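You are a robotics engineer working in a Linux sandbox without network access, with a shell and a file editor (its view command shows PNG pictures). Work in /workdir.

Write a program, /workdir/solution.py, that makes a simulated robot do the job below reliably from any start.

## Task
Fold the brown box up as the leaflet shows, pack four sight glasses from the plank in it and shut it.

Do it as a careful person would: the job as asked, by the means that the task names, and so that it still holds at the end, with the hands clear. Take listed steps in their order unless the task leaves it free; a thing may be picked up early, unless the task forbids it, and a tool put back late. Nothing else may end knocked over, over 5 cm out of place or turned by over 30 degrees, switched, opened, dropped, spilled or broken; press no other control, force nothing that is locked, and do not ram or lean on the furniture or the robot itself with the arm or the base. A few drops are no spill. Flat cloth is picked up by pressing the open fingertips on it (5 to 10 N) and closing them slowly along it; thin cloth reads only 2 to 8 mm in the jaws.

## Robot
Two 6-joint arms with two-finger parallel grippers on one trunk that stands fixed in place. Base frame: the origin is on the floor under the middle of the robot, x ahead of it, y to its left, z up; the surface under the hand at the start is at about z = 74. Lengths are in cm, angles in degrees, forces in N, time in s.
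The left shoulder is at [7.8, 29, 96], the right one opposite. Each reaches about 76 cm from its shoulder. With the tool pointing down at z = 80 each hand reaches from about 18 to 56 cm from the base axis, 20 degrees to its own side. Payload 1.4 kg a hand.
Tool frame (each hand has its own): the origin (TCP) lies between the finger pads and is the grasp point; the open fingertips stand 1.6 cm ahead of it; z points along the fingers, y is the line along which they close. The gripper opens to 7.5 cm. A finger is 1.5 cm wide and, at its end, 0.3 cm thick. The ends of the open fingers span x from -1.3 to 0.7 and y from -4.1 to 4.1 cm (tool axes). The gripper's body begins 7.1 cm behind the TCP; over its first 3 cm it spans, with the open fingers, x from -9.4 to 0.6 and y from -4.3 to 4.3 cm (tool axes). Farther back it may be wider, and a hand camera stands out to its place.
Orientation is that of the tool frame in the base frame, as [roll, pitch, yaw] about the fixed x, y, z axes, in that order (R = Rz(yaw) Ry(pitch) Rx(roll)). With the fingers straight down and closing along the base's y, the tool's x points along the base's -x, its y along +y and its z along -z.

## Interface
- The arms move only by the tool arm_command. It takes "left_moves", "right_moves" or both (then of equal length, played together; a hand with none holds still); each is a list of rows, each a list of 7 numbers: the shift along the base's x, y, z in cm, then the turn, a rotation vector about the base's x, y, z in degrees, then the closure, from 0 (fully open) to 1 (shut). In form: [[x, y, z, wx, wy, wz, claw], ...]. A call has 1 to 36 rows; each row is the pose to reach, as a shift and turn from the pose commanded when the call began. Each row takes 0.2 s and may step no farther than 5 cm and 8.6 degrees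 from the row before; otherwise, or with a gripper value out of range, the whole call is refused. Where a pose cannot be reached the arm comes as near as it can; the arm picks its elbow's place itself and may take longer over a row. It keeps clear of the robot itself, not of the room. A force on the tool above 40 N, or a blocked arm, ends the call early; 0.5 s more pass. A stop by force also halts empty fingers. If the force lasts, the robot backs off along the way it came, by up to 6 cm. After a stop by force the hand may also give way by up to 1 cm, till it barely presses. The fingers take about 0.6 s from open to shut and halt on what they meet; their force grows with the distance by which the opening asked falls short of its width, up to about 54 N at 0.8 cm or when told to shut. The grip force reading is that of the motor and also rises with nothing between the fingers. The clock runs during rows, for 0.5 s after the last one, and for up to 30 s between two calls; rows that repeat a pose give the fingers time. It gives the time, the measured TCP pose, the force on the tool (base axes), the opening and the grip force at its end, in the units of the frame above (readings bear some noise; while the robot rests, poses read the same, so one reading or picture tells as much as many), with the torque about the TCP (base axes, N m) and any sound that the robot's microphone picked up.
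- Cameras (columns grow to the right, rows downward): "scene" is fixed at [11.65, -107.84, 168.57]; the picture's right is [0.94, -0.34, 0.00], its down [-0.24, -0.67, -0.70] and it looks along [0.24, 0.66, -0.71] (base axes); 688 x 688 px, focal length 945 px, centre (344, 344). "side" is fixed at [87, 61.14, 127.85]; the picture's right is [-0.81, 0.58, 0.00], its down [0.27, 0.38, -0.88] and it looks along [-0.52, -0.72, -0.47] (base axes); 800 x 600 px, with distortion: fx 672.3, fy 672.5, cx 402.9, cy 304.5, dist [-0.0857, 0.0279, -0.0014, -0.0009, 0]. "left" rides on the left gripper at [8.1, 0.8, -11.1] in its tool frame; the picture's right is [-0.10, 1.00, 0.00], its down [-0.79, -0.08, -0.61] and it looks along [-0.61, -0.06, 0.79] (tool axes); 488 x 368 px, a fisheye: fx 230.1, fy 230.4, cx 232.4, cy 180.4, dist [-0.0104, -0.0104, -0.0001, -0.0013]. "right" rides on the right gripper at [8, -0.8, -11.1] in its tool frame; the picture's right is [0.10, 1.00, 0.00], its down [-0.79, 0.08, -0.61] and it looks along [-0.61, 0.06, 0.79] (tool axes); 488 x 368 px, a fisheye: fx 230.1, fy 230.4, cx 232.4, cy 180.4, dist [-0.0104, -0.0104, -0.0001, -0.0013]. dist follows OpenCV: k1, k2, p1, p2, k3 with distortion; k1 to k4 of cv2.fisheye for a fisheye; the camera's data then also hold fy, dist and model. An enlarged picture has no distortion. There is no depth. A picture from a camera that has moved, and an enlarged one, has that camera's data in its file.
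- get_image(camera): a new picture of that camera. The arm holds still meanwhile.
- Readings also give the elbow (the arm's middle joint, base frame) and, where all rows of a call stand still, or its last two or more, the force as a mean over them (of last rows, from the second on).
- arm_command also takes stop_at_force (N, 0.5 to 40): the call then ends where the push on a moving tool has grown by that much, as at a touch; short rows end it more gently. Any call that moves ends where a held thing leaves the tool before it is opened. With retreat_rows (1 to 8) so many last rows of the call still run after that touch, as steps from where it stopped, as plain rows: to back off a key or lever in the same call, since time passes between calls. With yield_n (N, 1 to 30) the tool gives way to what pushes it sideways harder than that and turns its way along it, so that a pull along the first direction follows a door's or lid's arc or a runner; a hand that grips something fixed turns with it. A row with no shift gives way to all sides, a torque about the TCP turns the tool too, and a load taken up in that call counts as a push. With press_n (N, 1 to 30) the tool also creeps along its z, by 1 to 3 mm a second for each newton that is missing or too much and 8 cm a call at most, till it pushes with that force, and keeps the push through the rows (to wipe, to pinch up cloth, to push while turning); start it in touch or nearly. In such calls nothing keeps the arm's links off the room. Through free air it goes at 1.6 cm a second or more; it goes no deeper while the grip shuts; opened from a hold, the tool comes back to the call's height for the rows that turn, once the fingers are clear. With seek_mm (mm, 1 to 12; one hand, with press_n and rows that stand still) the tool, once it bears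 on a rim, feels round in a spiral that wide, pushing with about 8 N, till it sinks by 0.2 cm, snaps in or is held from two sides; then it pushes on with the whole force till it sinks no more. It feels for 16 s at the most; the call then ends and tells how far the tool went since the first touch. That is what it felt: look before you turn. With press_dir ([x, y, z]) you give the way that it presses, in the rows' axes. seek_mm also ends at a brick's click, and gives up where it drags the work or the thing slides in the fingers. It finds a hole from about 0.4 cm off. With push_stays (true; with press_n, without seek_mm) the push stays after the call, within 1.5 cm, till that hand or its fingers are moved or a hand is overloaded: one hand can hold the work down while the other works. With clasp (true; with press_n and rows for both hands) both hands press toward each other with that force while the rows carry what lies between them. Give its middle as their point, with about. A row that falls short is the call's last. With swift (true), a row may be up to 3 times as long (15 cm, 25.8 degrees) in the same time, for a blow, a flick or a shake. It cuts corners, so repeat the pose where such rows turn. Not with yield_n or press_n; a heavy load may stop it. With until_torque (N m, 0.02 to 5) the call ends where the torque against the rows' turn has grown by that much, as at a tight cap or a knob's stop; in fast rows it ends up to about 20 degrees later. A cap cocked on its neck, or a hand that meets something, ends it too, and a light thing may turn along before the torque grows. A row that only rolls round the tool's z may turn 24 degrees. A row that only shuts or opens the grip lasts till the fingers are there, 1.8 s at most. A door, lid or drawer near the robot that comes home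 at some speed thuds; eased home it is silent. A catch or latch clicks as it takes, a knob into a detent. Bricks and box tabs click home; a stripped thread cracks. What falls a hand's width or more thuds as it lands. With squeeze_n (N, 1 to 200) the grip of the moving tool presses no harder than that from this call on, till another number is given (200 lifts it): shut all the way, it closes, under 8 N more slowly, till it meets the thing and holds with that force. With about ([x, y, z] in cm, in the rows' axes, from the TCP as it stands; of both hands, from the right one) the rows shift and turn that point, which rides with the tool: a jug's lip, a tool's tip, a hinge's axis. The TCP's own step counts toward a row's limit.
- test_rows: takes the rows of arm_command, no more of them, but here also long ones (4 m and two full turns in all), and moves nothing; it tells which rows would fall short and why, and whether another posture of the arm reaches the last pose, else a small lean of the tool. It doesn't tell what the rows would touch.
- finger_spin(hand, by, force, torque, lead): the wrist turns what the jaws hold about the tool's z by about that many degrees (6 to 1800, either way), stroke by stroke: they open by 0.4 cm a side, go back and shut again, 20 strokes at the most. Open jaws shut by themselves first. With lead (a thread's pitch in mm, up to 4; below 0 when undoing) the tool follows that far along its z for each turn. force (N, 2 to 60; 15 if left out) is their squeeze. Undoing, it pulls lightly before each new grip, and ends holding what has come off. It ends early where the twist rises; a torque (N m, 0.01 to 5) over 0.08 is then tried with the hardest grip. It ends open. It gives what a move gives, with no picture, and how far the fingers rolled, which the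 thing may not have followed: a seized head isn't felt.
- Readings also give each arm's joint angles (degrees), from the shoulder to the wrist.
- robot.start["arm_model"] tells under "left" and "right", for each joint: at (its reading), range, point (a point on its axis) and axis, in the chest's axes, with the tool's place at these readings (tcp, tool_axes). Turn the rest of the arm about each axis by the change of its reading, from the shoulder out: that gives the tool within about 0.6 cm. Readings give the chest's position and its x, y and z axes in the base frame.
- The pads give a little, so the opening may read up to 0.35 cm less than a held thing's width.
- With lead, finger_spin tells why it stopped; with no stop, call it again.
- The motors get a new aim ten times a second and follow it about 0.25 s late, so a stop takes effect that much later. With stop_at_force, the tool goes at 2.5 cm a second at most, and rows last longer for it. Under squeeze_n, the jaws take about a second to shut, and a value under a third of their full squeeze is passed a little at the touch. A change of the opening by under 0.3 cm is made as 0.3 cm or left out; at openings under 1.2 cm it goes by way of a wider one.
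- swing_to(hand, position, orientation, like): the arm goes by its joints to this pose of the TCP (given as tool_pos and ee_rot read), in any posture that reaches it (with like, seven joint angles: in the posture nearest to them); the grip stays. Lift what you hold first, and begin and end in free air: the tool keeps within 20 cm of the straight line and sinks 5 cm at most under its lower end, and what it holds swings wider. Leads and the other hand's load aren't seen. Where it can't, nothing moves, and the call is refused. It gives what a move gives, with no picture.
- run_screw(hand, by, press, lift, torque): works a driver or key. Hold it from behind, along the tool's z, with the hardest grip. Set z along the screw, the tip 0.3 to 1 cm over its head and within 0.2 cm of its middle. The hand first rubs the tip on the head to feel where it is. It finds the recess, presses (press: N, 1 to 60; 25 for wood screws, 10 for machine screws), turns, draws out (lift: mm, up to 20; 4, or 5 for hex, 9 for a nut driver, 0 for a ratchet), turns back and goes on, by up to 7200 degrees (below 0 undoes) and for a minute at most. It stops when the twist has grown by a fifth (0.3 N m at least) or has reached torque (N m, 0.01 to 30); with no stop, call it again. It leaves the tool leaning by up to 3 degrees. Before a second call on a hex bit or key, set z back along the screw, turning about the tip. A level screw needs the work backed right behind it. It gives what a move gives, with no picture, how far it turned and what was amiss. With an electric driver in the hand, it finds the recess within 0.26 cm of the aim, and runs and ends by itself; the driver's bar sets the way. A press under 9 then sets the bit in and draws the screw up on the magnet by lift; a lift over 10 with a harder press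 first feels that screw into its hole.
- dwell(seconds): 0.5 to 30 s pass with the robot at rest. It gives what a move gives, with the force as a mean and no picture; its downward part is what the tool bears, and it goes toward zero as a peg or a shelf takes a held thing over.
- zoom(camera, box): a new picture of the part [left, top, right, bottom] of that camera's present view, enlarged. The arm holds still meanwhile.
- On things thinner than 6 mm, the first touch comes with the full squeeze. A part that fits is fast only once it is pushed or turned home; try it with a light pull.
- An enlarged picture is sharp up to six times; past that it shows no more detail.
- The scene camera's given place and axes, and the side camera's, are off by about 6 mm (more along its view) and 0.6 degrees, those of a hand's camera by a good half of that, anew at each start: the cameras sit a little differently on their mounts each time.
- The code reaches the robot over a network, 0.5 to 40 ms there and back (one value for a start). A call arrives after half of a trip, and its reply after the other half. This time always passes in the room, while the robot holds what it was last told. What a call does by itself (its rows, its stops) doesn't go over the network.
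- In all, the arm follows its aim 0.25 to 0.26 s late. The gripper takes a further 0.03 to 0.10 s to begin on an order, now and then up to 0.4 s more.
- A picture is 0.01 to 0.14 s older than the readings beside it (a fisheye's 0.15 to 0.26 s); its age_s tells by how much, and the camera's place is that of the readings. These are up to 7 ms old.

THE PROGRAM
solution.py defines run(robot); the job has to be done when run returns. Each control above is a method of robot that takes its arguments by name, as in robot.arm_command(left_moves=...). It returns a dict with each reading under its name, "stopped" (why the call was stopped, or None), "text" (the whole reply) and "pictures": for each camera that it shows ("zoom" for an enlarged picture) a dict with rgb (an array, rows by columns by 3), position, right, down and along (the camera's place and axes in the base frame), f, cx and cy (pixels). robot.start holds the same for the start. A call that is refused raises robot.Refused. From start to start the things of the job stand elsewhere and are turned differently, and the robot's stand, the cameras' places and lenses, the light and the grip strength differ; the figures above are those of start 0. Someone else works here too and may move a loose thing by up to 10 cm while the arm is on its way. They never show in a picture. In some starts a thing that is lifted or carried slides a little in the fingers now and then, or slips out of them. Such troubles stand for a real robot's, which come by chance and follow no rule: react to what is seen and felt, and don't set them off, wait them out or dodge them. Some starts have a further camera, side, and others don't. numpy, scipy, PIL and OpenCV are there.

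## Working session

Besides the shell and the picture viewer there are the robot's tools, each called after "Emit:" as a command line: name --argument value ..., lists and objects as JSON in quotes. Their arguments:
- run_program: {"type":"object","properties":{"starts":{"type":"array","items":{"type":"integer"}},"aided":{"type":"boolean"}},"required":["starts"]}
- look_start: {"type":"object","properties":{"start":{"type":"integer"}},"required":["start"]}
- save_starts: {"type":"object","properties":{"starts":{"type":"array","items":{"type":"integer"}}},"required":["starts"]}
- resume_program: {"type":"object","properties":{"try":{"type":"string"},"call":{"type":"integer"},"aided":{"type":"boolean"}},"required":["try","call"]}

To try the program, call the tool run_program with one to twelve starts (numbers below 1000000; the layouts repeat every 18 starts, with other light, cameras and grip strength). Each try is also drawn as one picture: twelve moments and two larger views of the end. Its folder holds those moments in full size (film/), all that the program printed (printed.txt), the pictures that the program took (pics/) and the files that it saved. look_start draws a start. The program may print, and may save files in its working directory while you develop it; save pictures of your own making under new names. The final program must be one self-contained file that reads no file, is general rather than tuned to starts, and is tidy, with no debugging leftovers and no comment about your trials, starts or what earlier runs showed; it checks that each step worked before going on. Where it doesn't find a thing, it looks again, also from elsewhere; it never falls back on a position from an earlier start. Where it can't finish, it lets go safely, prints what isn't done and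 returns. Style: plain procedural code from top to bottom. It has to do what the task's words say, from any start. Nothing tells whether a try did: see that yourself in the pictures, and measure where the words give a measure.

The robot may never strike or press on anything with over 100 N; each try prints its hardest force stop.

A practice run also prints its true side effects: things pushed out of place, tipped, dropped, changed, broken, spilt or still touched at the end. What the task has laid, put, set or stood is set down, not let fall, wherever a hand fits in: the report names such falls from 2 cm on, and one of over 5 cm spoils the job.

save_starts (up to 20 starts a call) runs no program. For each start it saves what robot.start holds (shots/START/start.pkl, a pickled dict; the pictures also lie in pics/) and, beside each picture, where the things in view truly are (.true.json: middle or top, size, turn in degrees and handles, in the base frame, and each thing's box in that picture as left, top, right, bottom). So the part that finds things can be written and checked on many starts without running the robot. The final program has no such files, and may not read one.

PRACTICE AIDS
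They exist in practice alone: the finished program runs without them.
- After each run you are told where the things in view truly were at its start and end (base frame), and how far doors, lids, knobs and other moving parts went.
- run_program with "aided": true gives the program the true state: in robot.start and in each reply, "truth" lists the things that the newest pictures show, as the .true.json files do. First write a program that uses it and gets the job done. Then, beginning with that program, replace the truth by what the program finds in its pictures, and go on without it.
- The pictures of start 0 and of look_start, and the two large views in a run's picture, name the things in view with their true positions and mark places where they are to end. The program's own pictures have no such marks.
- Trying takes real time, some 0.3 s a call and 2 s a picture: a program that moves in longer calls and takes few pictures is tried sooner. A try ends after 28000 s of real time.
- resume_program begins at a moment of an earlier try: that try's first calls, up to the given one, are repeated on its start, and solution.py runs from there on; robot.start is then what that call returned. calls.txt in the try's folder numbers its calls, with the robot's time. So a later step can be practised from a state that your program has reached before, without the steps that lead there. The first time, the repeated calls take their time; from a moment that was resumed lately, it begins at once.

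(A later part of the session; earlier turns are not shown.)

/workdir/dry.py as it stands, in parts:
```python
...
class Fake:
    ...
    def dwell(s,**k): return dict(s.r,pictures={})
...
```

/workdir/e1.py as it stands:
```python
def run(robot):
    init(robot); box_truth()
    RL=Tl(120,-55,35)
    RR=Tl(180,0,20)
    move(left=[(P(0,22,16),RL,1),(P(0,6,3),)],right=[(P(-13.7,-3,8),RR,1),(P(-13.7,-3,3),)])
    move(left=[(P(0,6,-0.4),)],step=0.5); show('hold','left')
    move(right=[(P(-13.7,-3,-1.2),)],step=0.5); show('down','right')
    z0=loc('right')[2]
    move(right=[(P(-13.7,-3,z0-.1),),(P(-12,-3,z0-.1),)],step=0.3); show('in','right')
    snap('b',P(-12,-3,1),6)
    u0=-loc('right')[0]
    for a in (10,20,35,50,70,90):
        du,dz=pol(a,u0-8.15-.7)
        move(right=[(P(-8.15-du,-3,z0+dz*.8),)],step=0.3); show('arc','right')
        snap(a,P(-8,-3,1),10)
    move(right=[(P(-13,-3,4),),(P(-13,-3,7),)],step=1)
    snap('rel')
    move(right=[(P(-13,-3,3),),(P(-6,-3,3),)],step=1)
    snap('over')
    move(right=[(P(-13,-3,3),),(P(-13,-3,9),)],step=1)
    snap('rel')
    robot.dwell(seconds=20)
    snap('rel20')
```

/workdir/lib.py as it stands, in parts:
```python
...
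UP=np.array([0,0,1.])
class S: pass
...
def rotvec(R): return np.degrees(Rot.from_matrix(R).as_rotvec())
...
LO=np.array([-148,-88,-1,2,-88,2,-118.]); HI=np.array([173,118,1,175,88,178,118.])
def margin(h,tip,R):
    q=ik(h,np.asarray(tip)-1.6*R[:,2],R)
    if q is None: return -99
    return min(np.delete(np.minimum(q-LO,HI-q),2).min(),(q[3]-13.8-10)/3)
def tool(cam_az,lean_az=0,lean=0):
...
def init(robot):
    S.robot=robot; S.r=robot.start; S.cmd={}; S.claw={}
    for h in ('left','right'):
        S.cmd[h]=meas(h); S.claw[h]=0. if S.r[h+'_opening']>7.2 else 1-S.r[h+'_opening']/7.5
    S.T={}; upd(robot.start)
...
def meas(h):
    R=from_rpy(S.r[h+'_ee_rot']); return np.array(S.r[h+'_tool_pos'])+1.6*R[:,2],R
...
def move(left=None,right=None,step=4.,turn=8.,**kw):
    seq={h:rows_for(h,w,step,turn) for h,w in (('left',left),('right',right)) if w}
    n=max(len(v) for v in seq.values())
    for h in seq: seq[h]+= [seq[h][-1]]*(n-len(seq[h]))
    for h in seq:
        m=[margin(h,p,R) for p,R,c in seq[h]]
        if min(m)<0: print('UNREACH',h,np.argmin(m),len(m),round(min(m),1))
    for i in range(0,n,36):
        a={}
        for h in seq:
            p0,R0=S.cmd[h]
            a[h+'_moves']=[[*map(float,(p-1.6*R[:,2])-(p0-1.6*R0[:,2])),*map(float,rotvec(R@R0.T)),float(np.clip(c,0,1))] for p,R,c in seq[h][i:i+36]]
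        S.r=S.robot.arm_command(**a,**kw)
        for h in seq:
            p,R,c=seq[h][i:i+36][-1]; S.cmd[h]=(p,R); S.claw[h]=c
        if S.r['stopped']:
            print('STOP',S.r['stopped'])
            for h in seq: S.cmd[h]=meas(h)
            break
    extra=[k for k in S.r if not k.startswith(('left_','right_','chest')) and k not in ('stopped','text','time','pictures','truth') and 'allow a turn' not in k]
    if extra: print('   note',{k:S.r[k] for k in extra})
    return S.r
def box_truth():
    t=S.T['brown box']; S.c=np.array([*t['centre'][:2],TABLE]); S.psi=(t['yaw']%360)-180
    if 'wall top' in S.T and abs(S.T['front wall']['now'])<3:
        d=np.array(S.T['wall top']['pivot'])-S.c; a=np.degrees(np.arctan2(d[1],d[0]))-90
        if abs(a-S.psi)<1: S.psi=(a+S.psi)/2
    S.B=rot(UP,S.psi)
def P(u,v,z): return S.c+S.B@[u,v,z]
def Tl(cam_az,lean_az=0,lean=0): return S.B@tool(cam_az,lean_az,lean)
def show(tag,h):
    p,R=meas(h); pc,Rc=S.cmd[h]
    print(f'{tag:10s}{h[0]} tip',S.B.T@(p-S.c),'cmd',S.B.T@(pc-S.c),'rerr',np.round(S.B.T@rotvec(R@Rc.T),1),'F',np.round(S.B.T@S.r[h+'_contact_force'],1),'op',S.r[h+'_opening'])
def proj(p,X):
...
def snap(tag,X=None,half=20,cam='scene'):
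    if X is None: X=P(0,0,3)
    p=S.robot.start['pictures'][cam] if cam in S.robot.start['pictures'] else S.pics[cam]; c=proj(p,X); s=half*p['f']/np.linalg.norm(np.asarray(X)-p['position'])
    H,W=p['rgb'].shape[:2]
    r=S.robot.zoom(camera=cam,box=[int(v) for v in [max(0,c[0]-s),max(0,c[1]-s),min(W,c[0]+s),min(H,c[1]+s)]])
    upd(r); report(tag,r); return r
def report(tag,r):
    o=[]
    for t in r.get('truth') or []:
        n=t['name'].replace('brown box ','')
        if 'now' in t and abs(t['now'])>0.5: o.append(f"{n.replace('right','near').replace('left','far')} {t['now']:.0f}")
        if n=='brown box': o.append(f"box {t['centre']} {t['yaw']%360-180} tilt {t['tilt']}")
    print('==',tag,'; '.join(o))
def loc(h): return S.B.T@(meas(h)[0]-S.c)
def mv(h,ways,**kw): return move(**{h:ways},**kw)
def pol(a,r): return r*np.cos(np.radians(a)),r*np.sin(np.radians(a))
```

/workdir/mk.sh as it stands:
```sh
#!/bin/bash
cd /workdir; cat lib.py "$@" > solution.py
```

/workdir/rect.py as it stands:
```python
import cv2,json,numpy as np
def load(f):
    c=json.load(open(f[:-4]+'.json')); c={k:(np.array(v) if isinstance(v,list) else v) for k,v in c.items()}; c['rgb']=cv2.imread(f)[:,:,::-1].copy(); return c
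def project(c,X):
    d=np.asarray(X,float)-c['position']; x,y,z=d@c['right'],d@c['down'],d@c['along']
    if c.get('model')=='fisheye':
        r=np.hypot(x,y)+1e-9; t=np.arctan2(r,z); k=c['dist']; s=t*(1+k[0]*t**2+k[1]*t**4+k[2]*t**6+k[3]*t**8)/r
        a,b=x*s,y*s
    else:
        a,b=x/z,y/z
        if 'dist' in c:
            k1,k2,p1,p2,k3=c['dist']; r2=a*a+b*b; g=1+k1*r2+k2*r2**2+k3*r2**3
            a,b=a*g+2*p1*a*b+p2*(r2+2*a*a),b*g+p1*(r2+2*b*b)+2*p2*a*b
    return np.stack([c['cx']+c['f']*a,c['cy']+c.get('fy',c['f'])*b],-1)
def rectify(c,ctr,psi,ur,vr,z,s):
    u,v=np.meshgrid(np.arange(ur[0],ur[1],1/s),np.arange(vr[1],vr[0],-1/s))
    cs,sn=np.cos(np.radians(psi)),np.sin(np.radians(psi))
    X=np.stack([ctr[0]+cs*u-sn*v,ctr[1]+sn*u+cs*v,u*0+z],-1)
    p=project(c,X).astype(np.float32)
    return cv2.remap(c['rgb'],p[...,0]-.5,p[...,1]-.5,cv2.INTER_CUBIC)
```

Emit:
run_program --starts '[15]' --aided true

```text
start 15: the program ran to its end; ended at 46 s after 25 calls; force stops 0; side effects: sg box is still touched; picture: runs/008_start15/film.png
truly, at the start (base frame, cm): brown box middle [43.7, -16.9, 74.1], turned -174.0 degrees; sight glass middle [48.5, 8.7, 75.8], turned 80.0 degrees; brown box inside top [43.7, -17.1, 74.3], turned -174.0 degrees; sight glass middle [32.5, 8.7, 75.8], turned 0.0 degrees; sight glass middle [56.5, 8.7, 75.8], turned 120.0 degrees; sight glass middle [40.5, 8.7, 75.8], turned 40.0 degrees; plank middle [44.5, 8.7, 74.4], turned -90.0 degrees; brown box right side middle [33.4, -18.0, 74.1], turned to 0.0 degrees (shut 90.0, open 0.0); brown box right front ear middle [32.3, -7.0, 74.1], turned to -0.0 degrees (shut 90.0, open 0.0); brown box inner wall middle [42.1, -1.3, 74.1], turned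 to 0.0 degrees (shut 90.0, open 0.0); brown box wall top middle [42.3, -3.7, 74.1], turned to -0.0 degrees (shut 90.0, open 0.0); brown box front wall middle [42.6, -6.2, 74.1], turned to -0.0 degrees (shut 90.0, open 0.0); brown box right back ear middle [34.5, -28.7, 74.1], turned to 0.0 degrees (shut 90.0, open 0.0); brown box back wall middle [44.8, -27.7, 74.1], turned to -0.0 degrees (shut 90.0, open 0.0); brown box left front ear middle [52.8, -4.9, 74.1], turned to -0.0 degrees (shut 90.0, open 0.0); duster middle [64.8, 21.9, 76.0], its own corners [[53.0, 22.4, 74.1], [65.1, 27.8, 74.1], [76.0, 13.9, 76.5], [72.8, 23.3, 75.8]], 21% lying open
truly, at the end (base frame, cm): brown box middle [43.9, -17.2, 74.1], turned -174.0 degrees; sight glass middle [48.5, 8.7, 75.8], turned 80.0 degrees; brown box inside top [43.9, -17.4, 74.3], turned -174.0 degrees; sight glass middle [32.5, 8.7, 75.8], turned 0.0 degrees; sight glass middle [56.5, 8.7, 75.8], turned 120.0 degrees; sight glass middle [40.5, 8.7, 75.8], turned 40.0 degrees; brown box front wall middle [42.8, -6.4, 74.1], turned to 0.0 degrees (shut 90.0, open 0.0); brown box wall top middle [42.6, -4.0, 74.2], turned to -0.0 degrees (shut 90.0, open 0.0); brown box inner wall middle [42.3, -1.5, 74.2], turned to -0.0 degrees (shut 90.0, open 0.0); brown box right front ear middle [32.6, -7.3, 74.2], turned to 0.0 degrees (shut 90.0, open 0.0); brown box left front ear middle [53.1, -5.2, 74.2], turned to 0.0 degrees (shut 90.0, open 0.0); brown box right side middle [33.7, -18.3, 74.1], turned to 0.0 degrees (shut 90.0, open 0.0); brown box left side middle [54.2, -16.2, 74.1], turned to 0.0 degrees (shut 90.0, open 0.0); brown box right back ear middle [34.8, -29.0, 74.2], turned to 0.0 degrees (shut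 90.0, open 0.0); brown box back wall middle [45.0, -28.0, 74.1], turned to 0.0 degrees (shut 90.0, open 0.0); plank middle [44.5, 8.7, 74.4], turned -90.0 degrees
truly, parts that move: brown box right side turns from 90 (shut) to 0 (open) degrees: 0 at the start, 0 to 0 on the way, 0 at the end; brown box right front ear turns from 90 (shut) to 0 (open) degrees: -0 at the start, -0 to -0 on the way, 0 at the end; brown box inner wall turns from 90 (shut) to 0 (open) degrees: 0 at the start, 0 to 0 on the way, -0 at the end; brown box wall top turns from 90 (shut) to 0 (open) degrees: -0 at the start, -0 to -0 on the way, -0 at the end; brown box front wall turns from 90 (shut) to 0 (open) degrees: -0 at the start, -0 to -0 on the way, 0 at the end; brown box right back ear turns from 90 (shut) to 0 (open) degrees: 0 at the start, 0 to 0 on the way, 0 at the end; brown box back wall turns from 90 (shut) to 0 (open) degrees: -0 at the start, -0 to -0 on the way, 0 at the end; brown box left front ear turns from 90 (shut) to 0 (open) degrees: -0 at the start, -0 to -0 on the way, 0 at the end
hold      l tip [-0.18  6.07  0.63] cmd [-0.   6.  -0.4] rerr [ 0.4  0.3 -0.4] F [-4.   5.3 17.5] op 0.0
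   note {'right hand out of reach, approached as far as the arm can': "row 2 (row 2: the arm would meet the robot's body; short by 0.4 cm and 0.0 degrees)"}
down      r tip [-13.82  -3.01   2.39] cmd [-13.7  -3.   -1.2] rerr [ 0.5  0.7 -0.2] F [ 0.5 -0.8  1.2] op 0.0
in        r tip [-11.89  -2.81   5.96] cmd [-12.    -3.     2.29] rerr [ 0.6 -0.4 -0.5] F [-1.8  0.3 -0.9] op 0.0
== b box [43.8, -17.1, 74.1] 6.0 tilt 0
arc       r tip [-10.95  -2.91   6.45] cmd [-11.15  -3.     2.81] rerr [ 0.4 -0.5 -0.5] F [-1.  -0.1  0.4] op 0.0
== 10 box [43.8, -17.1, 74.1] 6.0 tilt 0
arc       r tip [-10.8   -2.98   6.77] cmd [-11.01  -3.     3.22] rerr [ 0.3 -0.3 -0.5] F [-0.2  0.4 -1.5] op 0.0
== 20 box [43.8, -17.1, 74.1] 6.0 tilt 0
arc       r tip [-10.59  -3.02   7.26] cmd [-10.64  -3.     3.79] rerr [ 0.2 -0.2 -0.5] F [-0.2 -0.4 -1.3] op 0.0
== 35 box [43.8, -17.1, 74.1] 6.0 tilt 0
arc       r tip [-9.85 -2.98  7.93] cmd [-10.11  -3.     4.25] rerr [ 0.3 -0.6 -0.5] F [-3.   0.4  0.1] op 0.0
== 50 box [43.8, -17.1, 74.1] 6.0 tilt 0
arc       r tip [-9.02 -2.99  8.27] cmd [-9.19 -3.    4.68] rerr [ 0.2 -0.5 -0.6] F [-2.9 -0.1  0.2] op 0.0
== 70 box [43.8, -17.1, 74.1] 6.0 tilt 0
arc       r tip [-7.99 -3.02  8.42] cmd [-8.15 -3.    4.82] rerr [ 0.1 -0.5 -0.6] F [-2.9  0.3 -0.2] op 0.0
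== 90 box [43.8, -17.1, 74.1] 6.0 tilt 0
== rel box [43.8, -17.1, 74.1] 6.0 tilt 0
== over box [43.8, -17.1, 74.1] 6.0 tilt 0
== rel box [43.8, -17.1, 74.1] 6.0 tilt 0
== rel20 box [43.9, -17.2, 74.1] 6.0 tilt 0
```

```bash
cd /workdir; python3 - <<'EOF'
from rect import *
def ray(c,px):
    d=c['along']+c['right']*(px[0]-c['cx'])/c['f']+c['down']*(px[1]-c['cy'])/c['f']; return c['position'],d/np.linalg.norm(d)
def tri(L):
    A=np.zeros((3,3));b=np.zeros(3)
    for n,px in L:
        o,d=ray(load(f'shots/{n}/pics/000_scene.png'),np.array(px)*688/600); M=np.eye(3)-np.outer(d,d); A+=M;b+=M@o
    return np.linalg.solve(A,b).round(1)
print('front right top',tri([(0,(160,400)),(5,(290,450)),(9,(231,405)),(12,(271,423)),(14,(352,437)),(13,(99,123))][:5]))
print('front right bot',tri([(0,(163,430)),(5,(291,477)),(9,(235,435)),(12,(270,455)),(14,(351,472))]))
print('back right top',tri([(5,(78,520)),(9,(31,480)),(12,(91,535)),(14,(165,520))]))
EOF
```

```text
front right top [ 16.5 -42.5  84.9]
front right bot [ 16.1 -43.2  79.5]
back right top [ -8.  -42.6  84.5]
```

```bash
cd /workdir
python3 - <<'EOF'
s=open('lib.py').read()
s=s.replace("    if extra: print('   note',{k:S.r[k] for k in extra})","    if extra: print('   note',{k:S.r[k] for k in extra})\n    if any('reach' in k for k in extra): raise RuntimeError('reach')")
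s=s.replace("    return min(np.delete(np.minimum(q-LO,HI-q),2).min(),(q[3]-13.8-10)/3)","""    pts=np.asarray(tip)+(np.array([[8.1,0,-12.7],[-4.4,0,-14],[-4.4,0,-20],[-9.4,0,-9.5]])@R.T)
    d=np.linalg.norm(np.maximum(np.abs(pts-[4.1,0,82.3])-[12.2,43,2.6],0),axis=1)-[4,6,7,4]
    return min(np.delete(np.minimum(q-LO,HI-q),2).min(),(q[3]-13.8-10)/3,d.min())""")
open('lib.py','w').write(s)
EOF
sed -i 's/RR=Tl(180,0,20)/RR=Tl(255,0,20)/' e1.py; ./mk.sh e1.py; python3 dry.py 15
```

```text
15 []
```

Emit:
run_program --starts '[15]' --aided true

```text
start 15: the program crashed; ended at 24 s after 20 calls; force stops 1, the hardest at 47 N; side effects: sg box is still touched; picture: runs/009_start15/film.png
truly, at the start (base frame, cm): brown box middle [43.7, -16.9, 74.1], turned -174.0 degrees; sight glass middle [48.5, 8.7, 75.8], turned 80.0 degrees; brown box inside top [43.7, -17.1, 74.3], turned -174.0 degrees; sight glass middle [32.5, 8.7, 75.8], turned 0.0 degrees; sight glass middle [56.5, 8.7, 75.8], turned 120.0 degrees; sight glass middle [40.5, 8.7, 75.8], turned 40.0 degrees; plank middle [44.5, 8.7, 74.4], turned -90.0 degrees; brown box right side middle [33.4, -18.0, 74.1], turned to 0.0 degrees (shut 90.0, open 0.0); brown box right front ear middle [32.3, -7.0, 74.1], turned to -0.0 degrees (shut 90.0, open 0.0); brown box inner wall middle [42.1, -1.3, 74.1], turned to 0.0 degrees (shut 90.0, open 0.0); brown box wall top middle [42.3, -3.7, 74.1], turned to -0.0 degrees (shut 90.0, open 0.0); brown box front wall middle [42.6, -6.2, 74.1], turned to -0.0 degrees (shut 90.0, open 0.0); brown box right back ear middle [34.5, -28.7, 74.1], turned to 0.0 degrees (shut 90.0, open 0.0); brown box back wall middle [44.8, -27.7, 74.1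], turned to -0.0 degrees (shut 90.0, open 0.0); brown box left front ear middle [52.8, -4.9, 74.1], turned to -0.0 degrees (shut 90.0, open 0.0); duster middle [64.8, 21.9, 76.0], its own corners [[53.0, 22.4, 74.1], [65.1, 27.8, 74.1], [76.0, 13.9, 76.5], [72.8, 23.3, 75.8]], 21% lying open
truly, at the end (base frame, cm): brown box middle [43.9, -17.2, 74.1], turned -174.0 degrees; sight glass middle [48.5, 8.7, 75.8], turned 80.0 degrees; brown box inside top [43.9, -17.3, 74.3], turned -174.0 degrees; sight glass middle [32.5, 8.7, 75.8], turned 0.0 degrees; sight glass middle [56.5, 8.7, 75.8], turned 120.0 degrees; sight glass middle [40.5, 8.7, 75.8], turned 40.0 degrees; brown box front wall middle [42.8, -6.4, 74.2], turned to 0.0 degrees (shut 90.0, open 0.0); brown box right side middle [33.6, -18.2, 74.2], turned to 0.0 degrees (shut 90.0, open 0.0); brown box wall top middle [42.6, -3.9, 74.2], turned to -0.0 degrees (shut 90.0, open 0.0); brown box inner wall middle [42.3, -1.5, 74.2], turned to -0.0 degrees (shut 90.0, open 0.0); brown box right back ear middle [34.7, -28.9, 74.2], turned to 0.0 degrees (shut 90.0, open 0.0); brown box right front ear middle [32.5, -7.2, 74.2], turned to 0.0 degrees (shut 90.0, open 0.0); brown box left front ear middle [53.0, -5.2, 74.2], turned to 0.0 degrees (shut 90.0, open 0.0); brown box back wall middle [45.0, -27.9, 74.1], turned to 0.0 degrees (shut 90.0, open 0.0); brown box left side middle [54.1, -16.1, 74.2], turned to 0.0 degrees (shut 90.0, open 0.0); plank middle [44.5, 8.7, 74.4], turned -90.0 degrees
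truly, parts that move: brown box right side turns from 90 (shut) to 0 (open) degrees: 0 at the start, 0 to 0 on the way, 0 at the end; brown box right front ear turns from 90 (shut) to 0 (open) degrees: -0 at the start, -0 to -0 on the way, 0 at the end; brown box inner wall turns from 90 (shut) to 0 (open) degrees: 0 at the start, 0 to 0 on the way, -0 at the end; brown box wall top turns from 90 (shut) to 0 (open) degrees: -0 at the start, -0 to -0 on the way, -0 at the end; brown box front wall turns from 90 (shut) to 0 (open) degrees: -0 at the start, -0 to -0 on the way, 0 at the end; brown box right back ear turns from 90 (shut) to 0 (open) degrees: 0 at the start, 0 to 0 on the way, 0 at the end; brown box back wall turns from 90 (shut) to 0 (open) degrees: -0 at the start, -0 to -0 on the way, 0 at the end; brown box left front ear turns from 90 (shut) to 0 (open) degrees: -0 at the start, -0 to -0 on the way, 0 at the end
e from after the stop); the commanded pose is now the measured one'}
down      r tip [-13.91  -3.32  -0.23] cmd [-13.91  -3.32  -0.23] rerr [0. 0. 0.] F [-1.6  3.   8.2] op 0.0
   note {'stops so far': '1, the hardest at 47 N'}
in        r tip [-13.95  -3.55  -0.53] cmd [-12.    -3.    -0.33] rerr [-1.3  4.3 -0.6] F [-15.6   9.7  34.2] op 0.05
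== b box [43.8, -17.1, 74.1] 6.0 tilt 0
   note {'stops so far': '1, the hardest at 47 N'}
arc       r tip [-13.65  -3.08   0.12] cmd [-13.17  -3.     0.48] rerr [ 0.2  1.6 -0.2] F [ 1.6  0.6 -1.3] op 0.0
== 10 box [43.9, -17.1, 74.1] 6.0 tilt 0
   note {'stops so far': '1, the hardest at 47 N'}
arc       r tip [-13.1   -2.88   0.92] cmd [-12.94  -3.     1.16] rerr [ 0.7  0.6 -0.2] F [-0.6  0.4 -1.9] op 0.0
== 20 box [43.9, -17.2, 74.1] 6.0 tilt 0
   note {'stops so far': '1, the hardest at 47 N'}
arc       r tip [-12.57  -2.94   1.79] cmd [-12.32  -3.     2.11] rerr [ 0.7  0.5 -0.6] F [-0.1  0.4 -1.7] op 0.0
== 35 box [43.9, -17.2, 74.1] 6.0 tilt 0
   note {'stops so far': '1, the hardest at 47 N'}
arc       r tip [-11.66  -3.     2.55] cmd [-11.43  -3.     2.89] rerr [ 0.4  0.5 -0.6] F [-0.7 -0.3 -1.8] op 0.0
== 50 box [43.9, -17.2, 74.1] 6.0 tilt 0
   note {'stops so far': '1, the hardest at 47 N'}
arc       r tip [-10.03  -2.99   3.44] cmd [-9.89 -3.    3.6 ] rerr [ 0.4  0.1 -0.7] F [-1.8 -0.6  0.2] op 0.0
== 70 box [43.9, -17.2, 74.1] 6.0 tilt 0
   note {'stops so far': '1, the hardest at 47 N'}
arc       r tip [-8.25 -3.01  3.78] cmd [-8.15 -3.    3.84] rerr [ 0.4  0.1 -0.7] F [-3.1  0.4  0.4] op 0.0
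== 90 box [43.9, -17.2, 74.1] 6.0 tilt 0
   note {'stops so far': '1, the hardest at 47 N'}
== rel box [43.9, -17.2, 74.1] 6.0 tilt 0
   note {'right hand out of reach, approached as far as the arm can': 'row 10 (row 10: the arm would meet the other arm; short by 0.9 cm and 0.0 degrees)', 'stops so far': '1, the hardest at 47 N'}
Traceback (most recent call last):
  File "solution.py", line 127, in run
    move(right=[(P(-13,-3,3),),(P(-6,-3,3),)],step=1)
    ~~~~^^^^^^^^^^^^^^^^^^^^^^^^^^^^^^^^^^^^^^^^^^^^^
  File "solution.py", line 78, in move
    if any('reach' in k for k in extra): raise RuntimeError('reach')
                                         ^^^^^^^^^^^^^^^^^^^^^^^^^^^
RuntimeError: reach
```

```bash
cd /workdir; python3 - <<'EOF'
s=open('lib.py').read()
s=s.replace("and 'allow a turn' not in k]","and 'allow a turn' not in k and 'so far' not in k]")
open('lib.py','w').write(s)
EOF
cat > e1.py <<'EOF'
def run(robot):
    init(robot); box_truth()
    RL=Tl(120,-55,35)
    RR=Tl(255,0,20)
    move(left=[(P(3,22,16),RL,1),(P(4,7,3),)],right=[(P(-13.5,-5,8),RR,1),(P(-13.5,-5,1.5),)])
    move(left=[(P(4,7,0),)],step=0.5); show('hold','left')
    for z in np.arange(0.8,-0.8,-0.2):
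        move(right=[(P(-13.5,-5,z),)],step=0.5); show('down','right')
        if S.r['right_contact_force'][2]>6: break
    z0=loc('right')[2]
    for u in (13.5,13.2,12.9,12.6,12.3,12.0):
        move(right=[(P(-u,-5,z0+.2),)],step=0.3); show('in','right')
    snap('b',P(-12,-5,1),6)
    u0=-loc('right')[0]
    for a in (5,10,20,35,50,70,90):
        du,dz=pol(a,u0-8.15-.6)
        move(right=[(P(-8.15-du,-5,z0+.2+dz*.8),)],step=0.3); show('arc','right')
        snap(a,P(-8,-3,1),10)
    move(right=[(P(-13,-5,4),),(P(-13,-5,7),)],step=1)
    snap('rel')
    move(right=[(P(-13,-5,3),),(P(-6,-5,3),)],step=1)
    snap('over')
    move(right=[(P(-13,-5,3),),(P(-13,-5,9),)],step=1)
    snap('rel')
    robot.dwell(seconds=20)
    snap('rel20')
EOF
./mk.sh e1.py; python3 dry.py 15
```

```text
15 []
```

Emit:
run_program --starts '[15]' --aided true

```text
start 15: the program ran to its end; ended at 52 s after 38 calls; force stops 0; side effects: sg box is still touched; picture: runs/010_start15/film.png
truly, at the start (base frame, cm): brown box middle [43.7, -16.9, 74.1], turned -174.0 degrees; sight glass middle [48.5, 8.7, 75.8], turned 80.0 degrees; brown box inside top [43.7, -17.1, 74.3], turned -174.0 degrees; sight glass middle [32.5, 8.7, 75.8], turned 0.0 degrees; sight glass middle [56.5, 8.7, 75.8], turned 120.0 degrees; sight glass middle [40.5, 8.7, 75.8], turned 40.0 degrees; plank middle [44.5, 8.7, 74.4], turned -90.0 degrees; brown box right side middle [33.4, -18.0, 74.1], turned to 0.0 degrees (shut 90.0, open 0.0); brown box right front ear middle [32.3, -7.0, 74.1], turned to -0.0 degrees (shut 90.0, open 0.0); brown box inner wall middle [42.1, -1.3, 74.1], turned to 0.0 degrees (shut 90.0, open 0.0); brown box wall top middle [42.3, -3.7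, 74.1], turned to -0.0 degrees (shut 90.0, open 0.0); brown box front wall middle [42.6, -6.2, 74.1], turned to -0.0 degrees (shut 90.0, open 0.0); brown box right back ear middle [34.5, -28.7, 74.1], turned to 0.0 degrees (shut 90.0, open 0.0); brown box back wall middle [44.8, -27.7, 74.1], turned to -0.0 degrees (shut 90.0, open 0.0); brown box left front ear middle [52.8, -4.9, 74.1], turned to -0.0 degrees (shut 90.0, open 0.0); duster middle [64.8, 21.9, 76.0], its own corners [[53.0, 22.4, 74.1], [65.1, 27.8, 74.1], [76.0, 13.9, 76.5], [72.8, 23.3, 75.8]], 21% lying open
truly, at the end (base frame, cm): brown box middle [43.9, -17.2, 74.1], turned -174.0 degrees; sight glass middle [48.5, 8.7, 75.8], turned 80.0 degrees; brown box inside top [43.9, -17.3, 74.3], turned -174.0 degrees; sight glass middle [32.5, 8.7, 75.8], turned 0.0 degrees; sight glass middle [56.5, 8.7, 75.8], turned 120.0 degrees; sight glass middle [40.5, 8.7, 75.8], turned 40.0 degrees; brown box front wall middle [42.9, -6.4, 74.1], turned to 0.0 degrees (shut 90.0, open 0.0); brown box wall top middle [42.6, -3.9, 74.2], turned to -0.0 degrees (shut 90.0, open 0.0); brown box left front ear middle [53.1, -5.2, 74.2], turned to 0.0 degrees (shut 90.0, open 0.0); brown box inner wall middle [42.4, -1.5, 74.2], turned to -0.0 degrees (shut 90.0, open 0.0); brown box left side middle [54.2, -16.2, 74.1], turned to 0.0 degrees (shut 90.0, open 0.0); brown box right side middle [33.7, -18.2, 74.2], turned to 0.0 degrees (shut 90.0, open 0.0); brown box right back ear middle [34.7, -28.9, 74.2], turned to 0.0 degrees (shut 90.0, open 0.0); brown box right front ear middle [32.6, -7.2, 74.2], turned to 0.0 degrees (shut 90.0, open 0.0); plank middle [44.5, 8.7, 74.4], turned -90.0 degrees; brown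 box back wall middle [45.0, -27.9, 74.2], turned to -0.0 degrees (shut 90.0, open 0.0)
truly, parts that move: brown box right side turns from 90 (shut) to 0 (open) degrees: 0 at the start, 0 to 0 on the way, 0 at the end; brown box right front ear turns from 90 (shut) to 0 (open) degrees: -0 at the start, -0 to -0 on the way, 0 at the end; brown box inner wall turns from 90 (shut) to 0 (open) degrees: 0 at the start, 0 to 0 on the way, -0 at the end; brown box wall top turns from 90 (shut) to 0 (open) degrees: -0 at the start, -0 to -0 on the way, -0 at the end; brown box front wall turns from 90 (shut) to 0 (open) degrees: -0 at the start, -0 to -0 on the way, 0 at the end; brown box right back ear turns from 90 (shut) to 0 (open) degrees: 0 at the start, 0 to 0 on the way, 0 at the end; brown box back wall turns from 90 (shut) to 0 (open) degrees: -0 at the start, -0 to -0 on the way, -0 at the end; brown box left front ear turns from 90 (shut) to 0 (open) degrees: -0 at the start, -0 to -0 on the way, 0 at the end
[-13.69  -5.03   0.41] cmd [-13.5  -5.    0.4] rerr [-0.3  0.3 -0.5] F [-0.6 -0.6  1.7] op 0.0
down      r tip [-13.66  -5.12   0.24] cmd [-13.5  -5.    0.2] rerr [-0.3  0.3 -0.6] F [0.1 1.2 2.1] op 0.0
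down      r tip [-13.7   -5.14   0.02] cmd [-13.5  -5.    0. ] rerr [-0.3  0.3 -0.6] F [-0.  -0.3  1.7] op 0.0
down      r tip [-13.69  -5.18  -0.17] cmd [-13.5  -5.   -0.2] rerr [-0.4  0.3 -0.6] F [-1.1  0.6  1.4] op 0.0
down      r tip [-13.68  -5.19  -0.29] cmd [-13.5  -5.   -0.4] rerr [-0.4  0.3 -0.5] F [-4.5  1.7 13.9] op 0.0
in        r tip [-13.54  -5.15  -0.11] cmd [-13.5   -5.    -0.09] rerr [-0.3 -0.2 -0.6] F [ 0.3  1.  -1.4] op 0.0
in        r tip [-13.21  -5.11  -0.02] cmd [-13.2   -5.    -0.09] rerr [-0.2 -0.5 -0.7] F [-1.8  0.1  1.2] op 0.0
in        r tip [-12.74  -5.04   0.  ] cmd [-12.9   -5.    -0.09] rerr [-0.2 -0.7 -0.7] F [-1.1  0.   1.9] op 0.0
in        r tip [-12.37  -4.98   0.04] cmd [-12.6   -5.    -0.09] rerr [-0.1 -0.8 -0.7] F [-2.   0.1  0.9] op 0.0
in        r tip [-12.11  -5.07   0.06] cmd [-12.3   -5.    -0.09] rerr [-0.1 -0.8 -0.7] F [-1.6 -0.3  0.5] op 0.0
in        r tip [-11.99  -5.05  -0.04] cmd [-12.    -5.    -0.09] rerr [-0.2 -0.6 -0.7] F [-2.7 -0.5  4.2] op 0.0
== b box [43.7, -17.0, 74.1] 6.0 tilt 0
arc       r tip [-11.16  -4.97   0.24] cmd [-11.38  -5.     0.14] rerr [-0.1 -0.8 -0.7] F [-2.8  0.9  1.4] op 0.0
== 5 box [43.8, -17.1, 74.1] 6.0 tilt 0
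arc       r tip [-11.2   -5.08   0.29] cmd [-11.34  -5.     0.36] rerr [-0.2 -0.5 -0.7] F [-0.   0.7 -0.8] op 0.0
== 10 box [43.8, -17.1, 74.1] 6.0 tilt 0
arc       r tip [-11.04  -5.04   0.82] cmd [-11.2  -5.    0.8] rerr [-0.1 -0.6 -0.7] F [-0.  -0.1 -3. ] op 0.0
== 20 box [43.8, -17.1, 74.1] 6.0 tilt 0
arc       r tip [-10.63  -5.03   1.32] cmd [-10.81  -5.     1.4 ] rerr [-0.2 -0.5 -0.7] F [-0.1  0.9 -2.8] op 0.0
== 35 box [43.8, -17.1, 74.1] 6.0 tilt 0
arc       r tip [-10.08  -5.11   1.84] cmd [-10.23  -5.     1.9 ] rerr [-0.2 -0.5 -0.7] F [ 0.7  1.2 -1.8] op 0.0
== 50 box [43.8, -17.1, 74.1] 6.0 tilt 0
arc       r tip [-9.   -5.07  2.41] cmd [-9.26 -5.    2.35] rerr [-0.1 -0.8 -0.7] F [-1.6 -0.1  0.8] op 0.0
== 70 box [43.8, -17.1, 74.1] 6.0 tilt 0
arc       r tip [-7.85 -5.07  2.67] cmd [-8.15 -5.    2.51] rerr [-0.1 -0.8 -0.7] F [-2.6 -0.2  0.3] op 0.0
== 90 box [43.8, -17.1, 74.1] 6.0 tilt 0
== rel box [43.8, -17.1, 74.1] 6.0 tilt 0
== over box [43.9, -17.1, 74.1] 6.0 tilt 0
== rel box [43.9, -17.1, 74.1] 6.0 tilt 0
== rel20 box [43.9, -17.2, 74.1] 6.0 tilt 0
```

```bash
cd /workdir; python3 - <<'EOF'
s=open('lib.py').read()
s=s.replace("        if S.r['stopped']:\n            print('STOP',S.r['stopped'])","        if 'press_n' in kw:\n            for h in seq: S.cmd[h]=(S.cmd[h][0]+np.array(kw.get('press_dir',S.cmd[h][1][:,2]))*((meas(h)[0]-S.cmd[h][0])@np.array(kw.get('press_dir',S.cmd[h][1][:,2]))),S.cmd[h][1])\n        if S.r['stopped']:\n            print('STOP',S.r['stopped'][:60])")
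s=s.replace("""    print(f'{tag:10s}{h[0]} tip',S.B.T@(p-S.c),'cmd',S.B.T@(pc-S.c),'rerr',np.round(S.B.T@rotvec(R@Rc.T),1),'F',np.round(S.B.T@S.r[h+'_contact_force'],1),'op',S.r[h+'_opening'])""",
"""    f=lambda v,n:' '.join(f'{x:.{n}f}' for x in v)
    print(f'{tag} {h[0]}',f(S.B.T@(p-S.c),2),'| err',f(S.B.T@(p-pc),1),'| F',f(S.B.T@S.r[h+'_contact_force'],0),'|',S.r[h+'_opening'] or '')""")
s=s.replace("""o.append(f"box {t['centre']} {t['yaw']%360-180} tilt {t['tilt']}")""","""o.append(f"box {t['centre'][0]} {t['centre'][1]} {t['yaw']%360-180:.0f}"+(f" tilt {t['tilt']}" if t['tilt'] else ''))""")
open('lib.py','w').write(s)
EOF
cat > e1.py <<'EOF'
DN=[0,0,-1.]
def run(robot):
    init(robot); box_truth()
    RL=Tl(120,-55,35)
    RR=Tl(270,0,0)
    move(left=[(P(3,22,16),RL,1),(P(4,7,3),)],right=[(P(-13.5,-5,8),RR,1),(P(-13.5,-5,0.8),)])
    move(left=[(P(4,7,0),)],step=0.5); show('hold','left')
    move(right=[(None,None,None,5)],press_n=3,press_dir=DN); show('down','right'); print(S.r['text'][-300:])
    z0=loc('right')[2]
    for u in (13,12.5,12.1):
        move(right=[(P(-u,-5,loc('right')[2]),)],step=0.2,press_n=3,press_dir=DN); show('in','right')
    snap('b',P(-12,-5,1),6)
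    u0=-loc('right')[0]
    for a in (5,10,20,35,50,70,90):
        du,dz=pol(a,u0-8.15-.6)
        move(right=[(P(-8.15-du,-5,z0+dz*.9),)],step=0.3); show('arc','right')
        snap(a,P(-8,-3,1),10)
    move(right=[(P(-13,-5,4),),(P(-13,-5,7),)],step=1)
    snap('rel')
    move(right=[(P(-13,-5,3),),(P(-6,-5,3),)],step=1)
    snap('over')
    move(right=[(P(-13,-5,3),),(P(-13,-5,9),)],step=1)
    snap('rel')
    robot.dwell(seconds=20)
    snap('rel20')
EOF
./mk.sh e1.py; python3 dry.py 15
```

```text
15 []
```

Emit:
run_program --starts '[15]' --aided true

```text
start 15: the program ran to its end; ended at 47 s after 29 calls; force stops 0; side effects: sg box is still touched; picture: runs/011_start15/film.png
truly, at the start (base frame, cm): brown box middle [43.7, -16.9, 74.1], turned -174.0 degrees; sight glass middle [48.5, 8.7, 75.8], turned 80.0 degrees; brown box inside top [43.7, -17.1, 74.3], turned -174.0 degrees; sight glass middle [32.5, 8.7, 75.8], turned 0.0 degrees; sight glass middle [56.5, 8.7, 75.8], turned 120.0 degrees; sight glass middle [40.5, 8.7, 75.8], turned 40.0 degrees; plank middle [44.5, 8.7, 74.4], turned -90.0 degrees; brown box right side middle [33.4, -18.0, 74.1], turned to 0.0 degrees (shut 90.0, open 0.0); brown box right front ear middle [32.3, -7.0, 74.1], turned to -0.0 degrees (shut 90.0, open 0.0); brown box inner wall middle [42.1, -1.3, 74.1], turned to 0.0 degrees (shut 90.0, open 0.0); brown box wall top middle [42.3, -3.7, 74.1], turned to -0.0 degrees (shut 90.0, open 0.0); brown box front wall middle [42.6, -6.2, 74.1], turned to -0.0 degrees (shut 90.0, open 0.0); brown box right back ear middle [34.5, -28.7, 74.1], turned to 0.0 degrees (shut 90.0, open 0.0); brown box back wall middle [44.8, -27.7, 74.1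], turned to -0.0 degrees (shut 90.0, open 0.0); brown box left front ear middle [52.8, -4.9, 74.1], turned to -0.0 degrees (shut 90.0, open 0.0); duster middle [64.8, 21.9, 76.0], its own corners [[53.0, 22.4, 74.1], [65.1, 27.8, 74.1], [76.0, 13.9, 76.5], [72.8, 23.3, 75.8]], 21% lying open
truly, at the end (base frame, cm): brown box middle [44.0, -17.2, 74.1], turned -174.0 degrees; sight glass middle [48.5, 8.7, 75.8], turned 80.0 degrees; brown box inside top [44.0, -17.4, 74.3], turned -174.0 degrees; sight glass middle [32.5, 8.7, 75.8], turned 0.0 degrees; sight glass middle [56.5, 8.7, 75.8], turned 120.0 degrees; sight glass middle [40.5, 8.7, 75.8], turned 40.0 degrees; brown box front wall middle [42.9, -6.4, 74.2], turned to 0.0 degrees (shut 90.0, open 0.0); brown box wall top middle [42.6, -4.0, 74.2], turned to -0.0 degrees (shut 90.0, open 0.0); brown box left front ear middle [53.1, -5.2, 74.2], turned to 0.0 degrees (shut 90.0, open 0.0); brown box inner wall middle [42.4, -1.5, 74.2], turned to -0.0 degrees (shut 90.0, open 0.0); brown box left side middle [54.2, -16.2, 74.1], turned to 0.0 degrees (shut 90.0, open 0.0); brown box right side middle [33.7, -18.2, 74.2], turned to 0.2 degrees (shut 90.0, open 0.0); brown box right back ear middle [34.8, -28.9, 74.2], turned to -0.0 degrees (shut 90.0, open 0.0); brown box right front ear middle [32.6, -7.3, 74.2], turned to 0.0 degrees (shut 90.0, open 0.0); plank middle [44.5, 8.7, 74.4], turned -90.0 degrees; brown box back wall middle [45.0, -28.0, 74.2], turned to -0.0 degrees (shut 90.0, open 0.0)
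truly, parts that move: brown box right side turns from 90 (shut) to 0 (open) degrees: 0 at the start, 0 to 0.2 on the way, 0.2 at the end; brown box right front ear turns from 90 (shut) to 0 (open) degrees: -0 at the start, -0 to -0 on the way, 0 at the end; brown box inner wall turns from 90 (shut) to 0 (open) degrees: 0 at the start, 0 to 0 on the way, -0 at the end; brown box wall top turns from 90 (shut) to 0 (open) degrees: -0 at the start, -0 to -0 on the way, -0 at the end; brown box front wall turns from 90 (shut) to 0 (open) degrees: -0 at the start, -0 to -0 on the way, 0 at the end; brown box right back ear turns from 90 (shut) to 0 (open) degrees: 0 at the start, 0 to 0 on the way, -0 at the end; brown box back wall turns from 90 (shut) to 0 (open) degrees: -0 at the start, -0 to -0 on the way, -0 at the end; brown box left front ear turns from 90 (shut) to 0 (open) degrees: -0 at the start, -0 to -0 on the way, 0 at the end
hold l 3.78 7.04 0.72 | err -0.2 0.0 0.7 | F -2 2 10 | 
down r -13.80 -5.02 0.49 | err -0.3 -0.0 0.0 | F -0 1 2 | 
ht_finger_force: 40.8
right_joint angles: [24.5, 21.7, 0.0, 136.1, 22.3, 89.8, -71.0]
right_elbow: [16.71, -25.1, 120.52]
right joints allow a turn about the tool's z of: [200.0, -40.0]
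chest position: [-0.01, 0.02, 96.01]
chest axes: [[1.0, 0.0, 0.0003], [0.0, 1.0, -0.0001], [-0.0003, 0.0001, 1.0]]
in r -13.50 -5.04 0.16 | err -0.5 -0.0 0.0 | F -1 0 0 | 
in r -12.98 -5.06 -0.09 | err -0.5 -0.1 0.0 | F -1 -1 1 | 
in r -12.56 -5.05 -0.29 | err -0.5 -0.1 0.0 | F -3 1 3 | 
== b box 43.7 -17.0 6
arc r -12.04 -4.93 0.64 | err -0.1 0.1 -0.1 | F 1 1 -2 | 
== 5 box 43.9 -17.1 6
arc r -12.02 -4.99 0.91 | err -0.1 0.0 -0.2 | F -0 0 -1 | 
== 10 box 43.9 -17.1 6
arc r -11.85 -5.05 1.51 | err -0.1 -0.1 -0.2 | F -1 1 -3 | 
== 20 box 43.9 -17.1 6
arc r -11.42 -4.98 2.23 | err -0.1 0.0 -0.2 | F -0 1 -2 | 
== 35 box 43.9 -17.1 6
arc r -10.84 -4.98 2.85 | err -0.2 0.0 -0.3 | F 0 1 -2 | 
== 50 box 43.9 -17.1 6
arc r -9.49 -4.97 3.70 | err -0.0 0.0 -0.0 | F -2 0 1 | 
== 70 box 43.9 -17.1 6
arc r -8.27 -4.94 3.97 | err -0.1 0.1 0.0 | F -3 1 1 | 
== 90 box 43.9 -17.1 6
== rel box 43.9 -17.1 6
== over box 43.9 -17.1 6
== rel box 43.9 -17.2 6
== rel20 box 44.0 -17.2 6
```

```bash
cd /workdir; cat >> lib.py <<'EOF'
DN=[0,0,-1.]
def F(h): return S.B.T@S.r[h+'_contact_force']
def touch(h,force=5,dz=0.2,n=12):
    for i in range(n):
        z=meas(h)[0][2]
        mv(h,[(S.cmd[h][0]-dz*UP,)])
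        if F(h)[2]>force: return loc(h)[2]
    print('no touch'); return loc(h)[2]
def cmdloc(h): return S.B.T@(S.cmd[h][0]-S.c)
EOF
cat > e1.py <<'EOF'
def run(robot):
    init(robot); box_truth()
    RL=Tl(120,-55,35)
    RR=Tl(270,0,0)
    move(left=[(P(3,22,16),RL,1),(P(4,7,3),)],right=[(P(-13.5,-5,8),RR,1),(P(-13.5,-5,1.5),)])
    move(left=[(P(4,7,-0.2),)],step=0.5); show('hold','left')
    for lean,over in ((0,1.2),(0,2.2),(15,2),(-10,2)):
        RR=Tl(270,0,lean)
        move(right=[(P(-13.2,-5,1.5),RR),(P(-13.2,-5,0.3),)],step=1)
        z0=touch('right'); show('down','right')
        move(right=[(P(-12.8+over,-5,z0),)],step=0.2,press_n=3,press_dir=DN); show('in','right')
        u0=-loc('right')[0]
        move(right=[(P(-u0+over,-5,z0+.6),)],step=0.15); show('up','right')
        snap((lean,over),P(-12,-5,1),6)
        move(right=[(P(-u0+over+.3,-5,z0+1.4),)],step=0.15); show('up','right')
        snap((lean,over),P(-12,-5,1),6)
        if S.T['right side']['now']>8: break
    else: return
    for a in (35,50,70,90):
        du,dz=pol(a,u0-8.15-.6)
        move(right=[(P(-8.15-du+over/3,-5,z0+dz*.9),)],step=0.3); show('arc','right')
        snap(a,P(-8,-3,1),10)
    move(right=[(P(-13,-5,4),),(P(-13,-5,7),)],step=1)
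    snap('rel')
    move(right=[(P(-13,-5,3),),(P(-6,-5,3),)],step=1)
    snap('over')
    move(right=[(P(-13,-5,3),),(P(-13,-5,9),)],step=1)
    snap('rel')
    robot.dwell(seconds=20)
    snap('rel20')
EOF
./mk.sh e1.py; python3 dry.py 15
```

```text
15 []
```

Emit:
run_program --starts '[15]' --aided true

```text
start 15: the program ran to its end; ended at 51 s after 41 calls; force stops 0; side effects: sg box is still touched; picture: runs/012_start15/film.png
truly, at the start (base frame, cm): brown box middle [43.7, -16.9, 74.1], turned -174.0 degrees; sight glass middle [48.5, 8.7, 75.8], turned 80.0 degrees; brown box inside top [43.7, -17.1, 74.3], turned -174.0 degrees; sight glass middle [32.5, 8.7, 75.8], turned 0.0 degrees; sight glass middle [56.5, 8.7, 75.8], turned 120.0 degrees; sight glass middle [40.5, 8.7, 75.8], turned 40.0 degrees; plank middle [44.5, 8.7, 74.4], turned -90.0 degrees; brown box right side middle [33.4, -18.0, 74.1], turned to 0.0 degrees (shut 90.0, open 0.0); brown box right front ear middle [32.3, -7.0, 74.1], turned to -0.0 degrees (shut 90.0, open 0.0); brown box inner wall middle [42.1, -1.3, 74.1], turned to 0.0 degrees (shut 90.0, open 0.0); brown box wall top middle [42.3, -3.7, 74.1], turned to -0.0 degrees (shut 90.0, open 0.0); brown box front wall middle [42.6, -6.2, 74.1], turned to -0.0 degrees (shut 90.0, open 0.0); brown box right back ear middle [34.5, -28.7, 74.1], turned to 0.0 degrees (shut 90.0, open 0.0); brown box back wall middle [44.8, -27.7, 74.1], turned to -0.0 degrees (shut 90.0, open 0.0); brown box left front ear middle [52.8, -4.9, 74.1], turned to -0.0 degrees (shut 90.0, open 0.0); duster middle [64.8, 21.9, 76.0], its own corners [[53.0, 22.4, 74.1], [65.1, 27.8, 74.1], [76.0, 13.9, 76.5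], [72.8, 23.3, 75.8]], 21% lying open
truly, at the end (base frame, cm): brown box middle [45.8, -17.9, 74.1], turned -167.0 degrees; sight glass middle [48.5, 8.7, 75.8], turned 80.0 degrees; brown box inside top [45.8, -18.1, 74.3], turned -167.0 degrees; sight glass middle [32.5, 8.7, 75.8], turned 0.0 degrees; sight glass middle [56.5, 8.7, 75.8], turned 120.0 degrees; sight glass middle [40.5, 8.7, 75.8], turned 40.0 degrees; brown box right side middle [35.8, -20.2, 74.2], turned to 0.8 degrees (shut 90.0, open 0.0); brown box front wall middle [43.4, -7.4, 74.2], turned to 0.0 degrees (shut 90.0, open 0.0); brown box wall top middle [42.8, -4.9, 74.2], turned to -0.0 degrees (shut 90.0, open 0.0); brown box left front ear middle [53.4, -4.9, 74.2], turned to 0.0 degrees (shut 90.0, open 0.0); brown box inner wall middle [42.3, -2.6, 74.2], turned to -0.0 degrees (shut 90.0, open 0.0); brown box right back ear middle [38.2, -30.7, 74.2], turned to -0.0 degrees (shut 90.0, open 0.0); brown box left side middle [55.9, -15.6, 74.2], turned to 0.1 degrees (shut 90.0, open 0.0); brown box right front ear middle [33.3, -9.5, 74.2], turned to 0.0 degrees (shut 90.0, open 0.0); brown box back wall middle [48.2, -28.5, 74.2], turned to -0.0 degrees (shut 90.0, open 0.0); plank middle [44.5, 8.7, 74.4], turned -90.0 degrees
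truly, parts that move: brown box right side turns from 90 (shut) to 0 (open) degrees: 0 at the start, 0 to 1.2 on the way, 0.8 at the end; brown box right front ear turns from 90 (shut) to 0 (open) degrees: -0 at the start, -0 to -0 on the way, 0 at the end; brown box inner wall turns from 90 (shut) to 0 (open) degrees: 0 at the start, 0 to 0 on the way, -0 at the end; brown box wall top turns from 90 (shut) to 0 (open) degrees: -0 at the start, -0 to -0 on the way, -0 at the end; brown box front wall turns from 90 (shut) to 0 (open) degrees: -0 at the start, -0 to 0.1 on the way, 0 at the end; brown box right back ear turns from 90 (shut) to 0 (open) degrees: 0 at the start, 0 to 0 on the way, -0 at the end; brown box back wall turns from 90 (shut) to 0 (open) degrees: -0 at the start, -0 to -0 on the way, -0 at the end; brown box left front ear turns from 90 (shut) to 0 (open) degrees: -0 at the start, -0 to -0 on the way, 0 at the end
hold l 3.79 7.06 0.66 | err -0.2 0.1 0.9 | F -6 7 15 | 
down r -13.36 -5.04 -0.31 | err -0.2 -0.0 0.2 | F -0 1 8 | 
in r -12.31 -5.04 -0.28 | err -0.7 -0.0 0.0 | F -5 -0 1 | 
up r -11.50 -5.07 0.11 | err -0.4 -0.1 -0.2 | F -0 0 -1 | 
== (0, 1.2) box 44.5 -17.4 7
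up r -10.91 -4.94 0.85 | err -0.1 0.1 -0.2 | F 0 0 -2 | 
== (0, 1.2) box 44.5 -17.5 7
down r -13.31 -5.12 -0.34 | err -0.1 -0.1 0.2 | F -3 1 10 | 
in r -11.70 -4.97 -0.27 | err -1.1 0.0 0.0 | F -5 1 6 | 
up r -9.67 -5.14 0.15 | err -0.2 -0.1 -0.1 | F -2 -1 1 | 
== (0, 2.2) box 45.6 -17.8 12; near side 1
up r -9.11 -5.08 0.79 | err 0.1 -0.1 -0.3 | F -0 1 -2 | 
== (0, 2.2) box 45.6 -17.8 12; near side 1
down r -13.19 -5.09 -0.31 | err 0.0 -0.1 -0.0 | F -1 2 9 | 
in r -10.87 -5.15 -0.23 | err -0.1 -0.2 0.0 | F -2 0 2 | 
up r -8.54 -5.09 0.36 | err 0.3 -0.1 0.1 | F -2 -1 1 | 
== (15, 2) box 45.8 -17.9 13; near side 1
up r -8.40 -5.13 0.93 | err 0.2 -0.1 -0.2 | F 0 1 -3 | 
== (15, 2) box 45.8 -17.9 13; near side 1
down r -13.10 -5.30 -0.22 | err 0.1 -0.3 0.3 | F 1 1 6 | 
in r -11.82 -5.29 -0.19 | err -1.0 -0.3 0.0 | F -3 0 3 | 
up r -9.98 -5.13 0.18 | err -0.2 -0.1 -0.2 | F -2 0 1 | 
== (-10, 2) box 45.8 -17.9 13; near side 1
up r -9.43 -4.98 0.58 | err 0.1 0.0 -0.6 | F 0 -0 -2 | 
== (-10, 2) box 45.8 -17.9 13; near side 1
```

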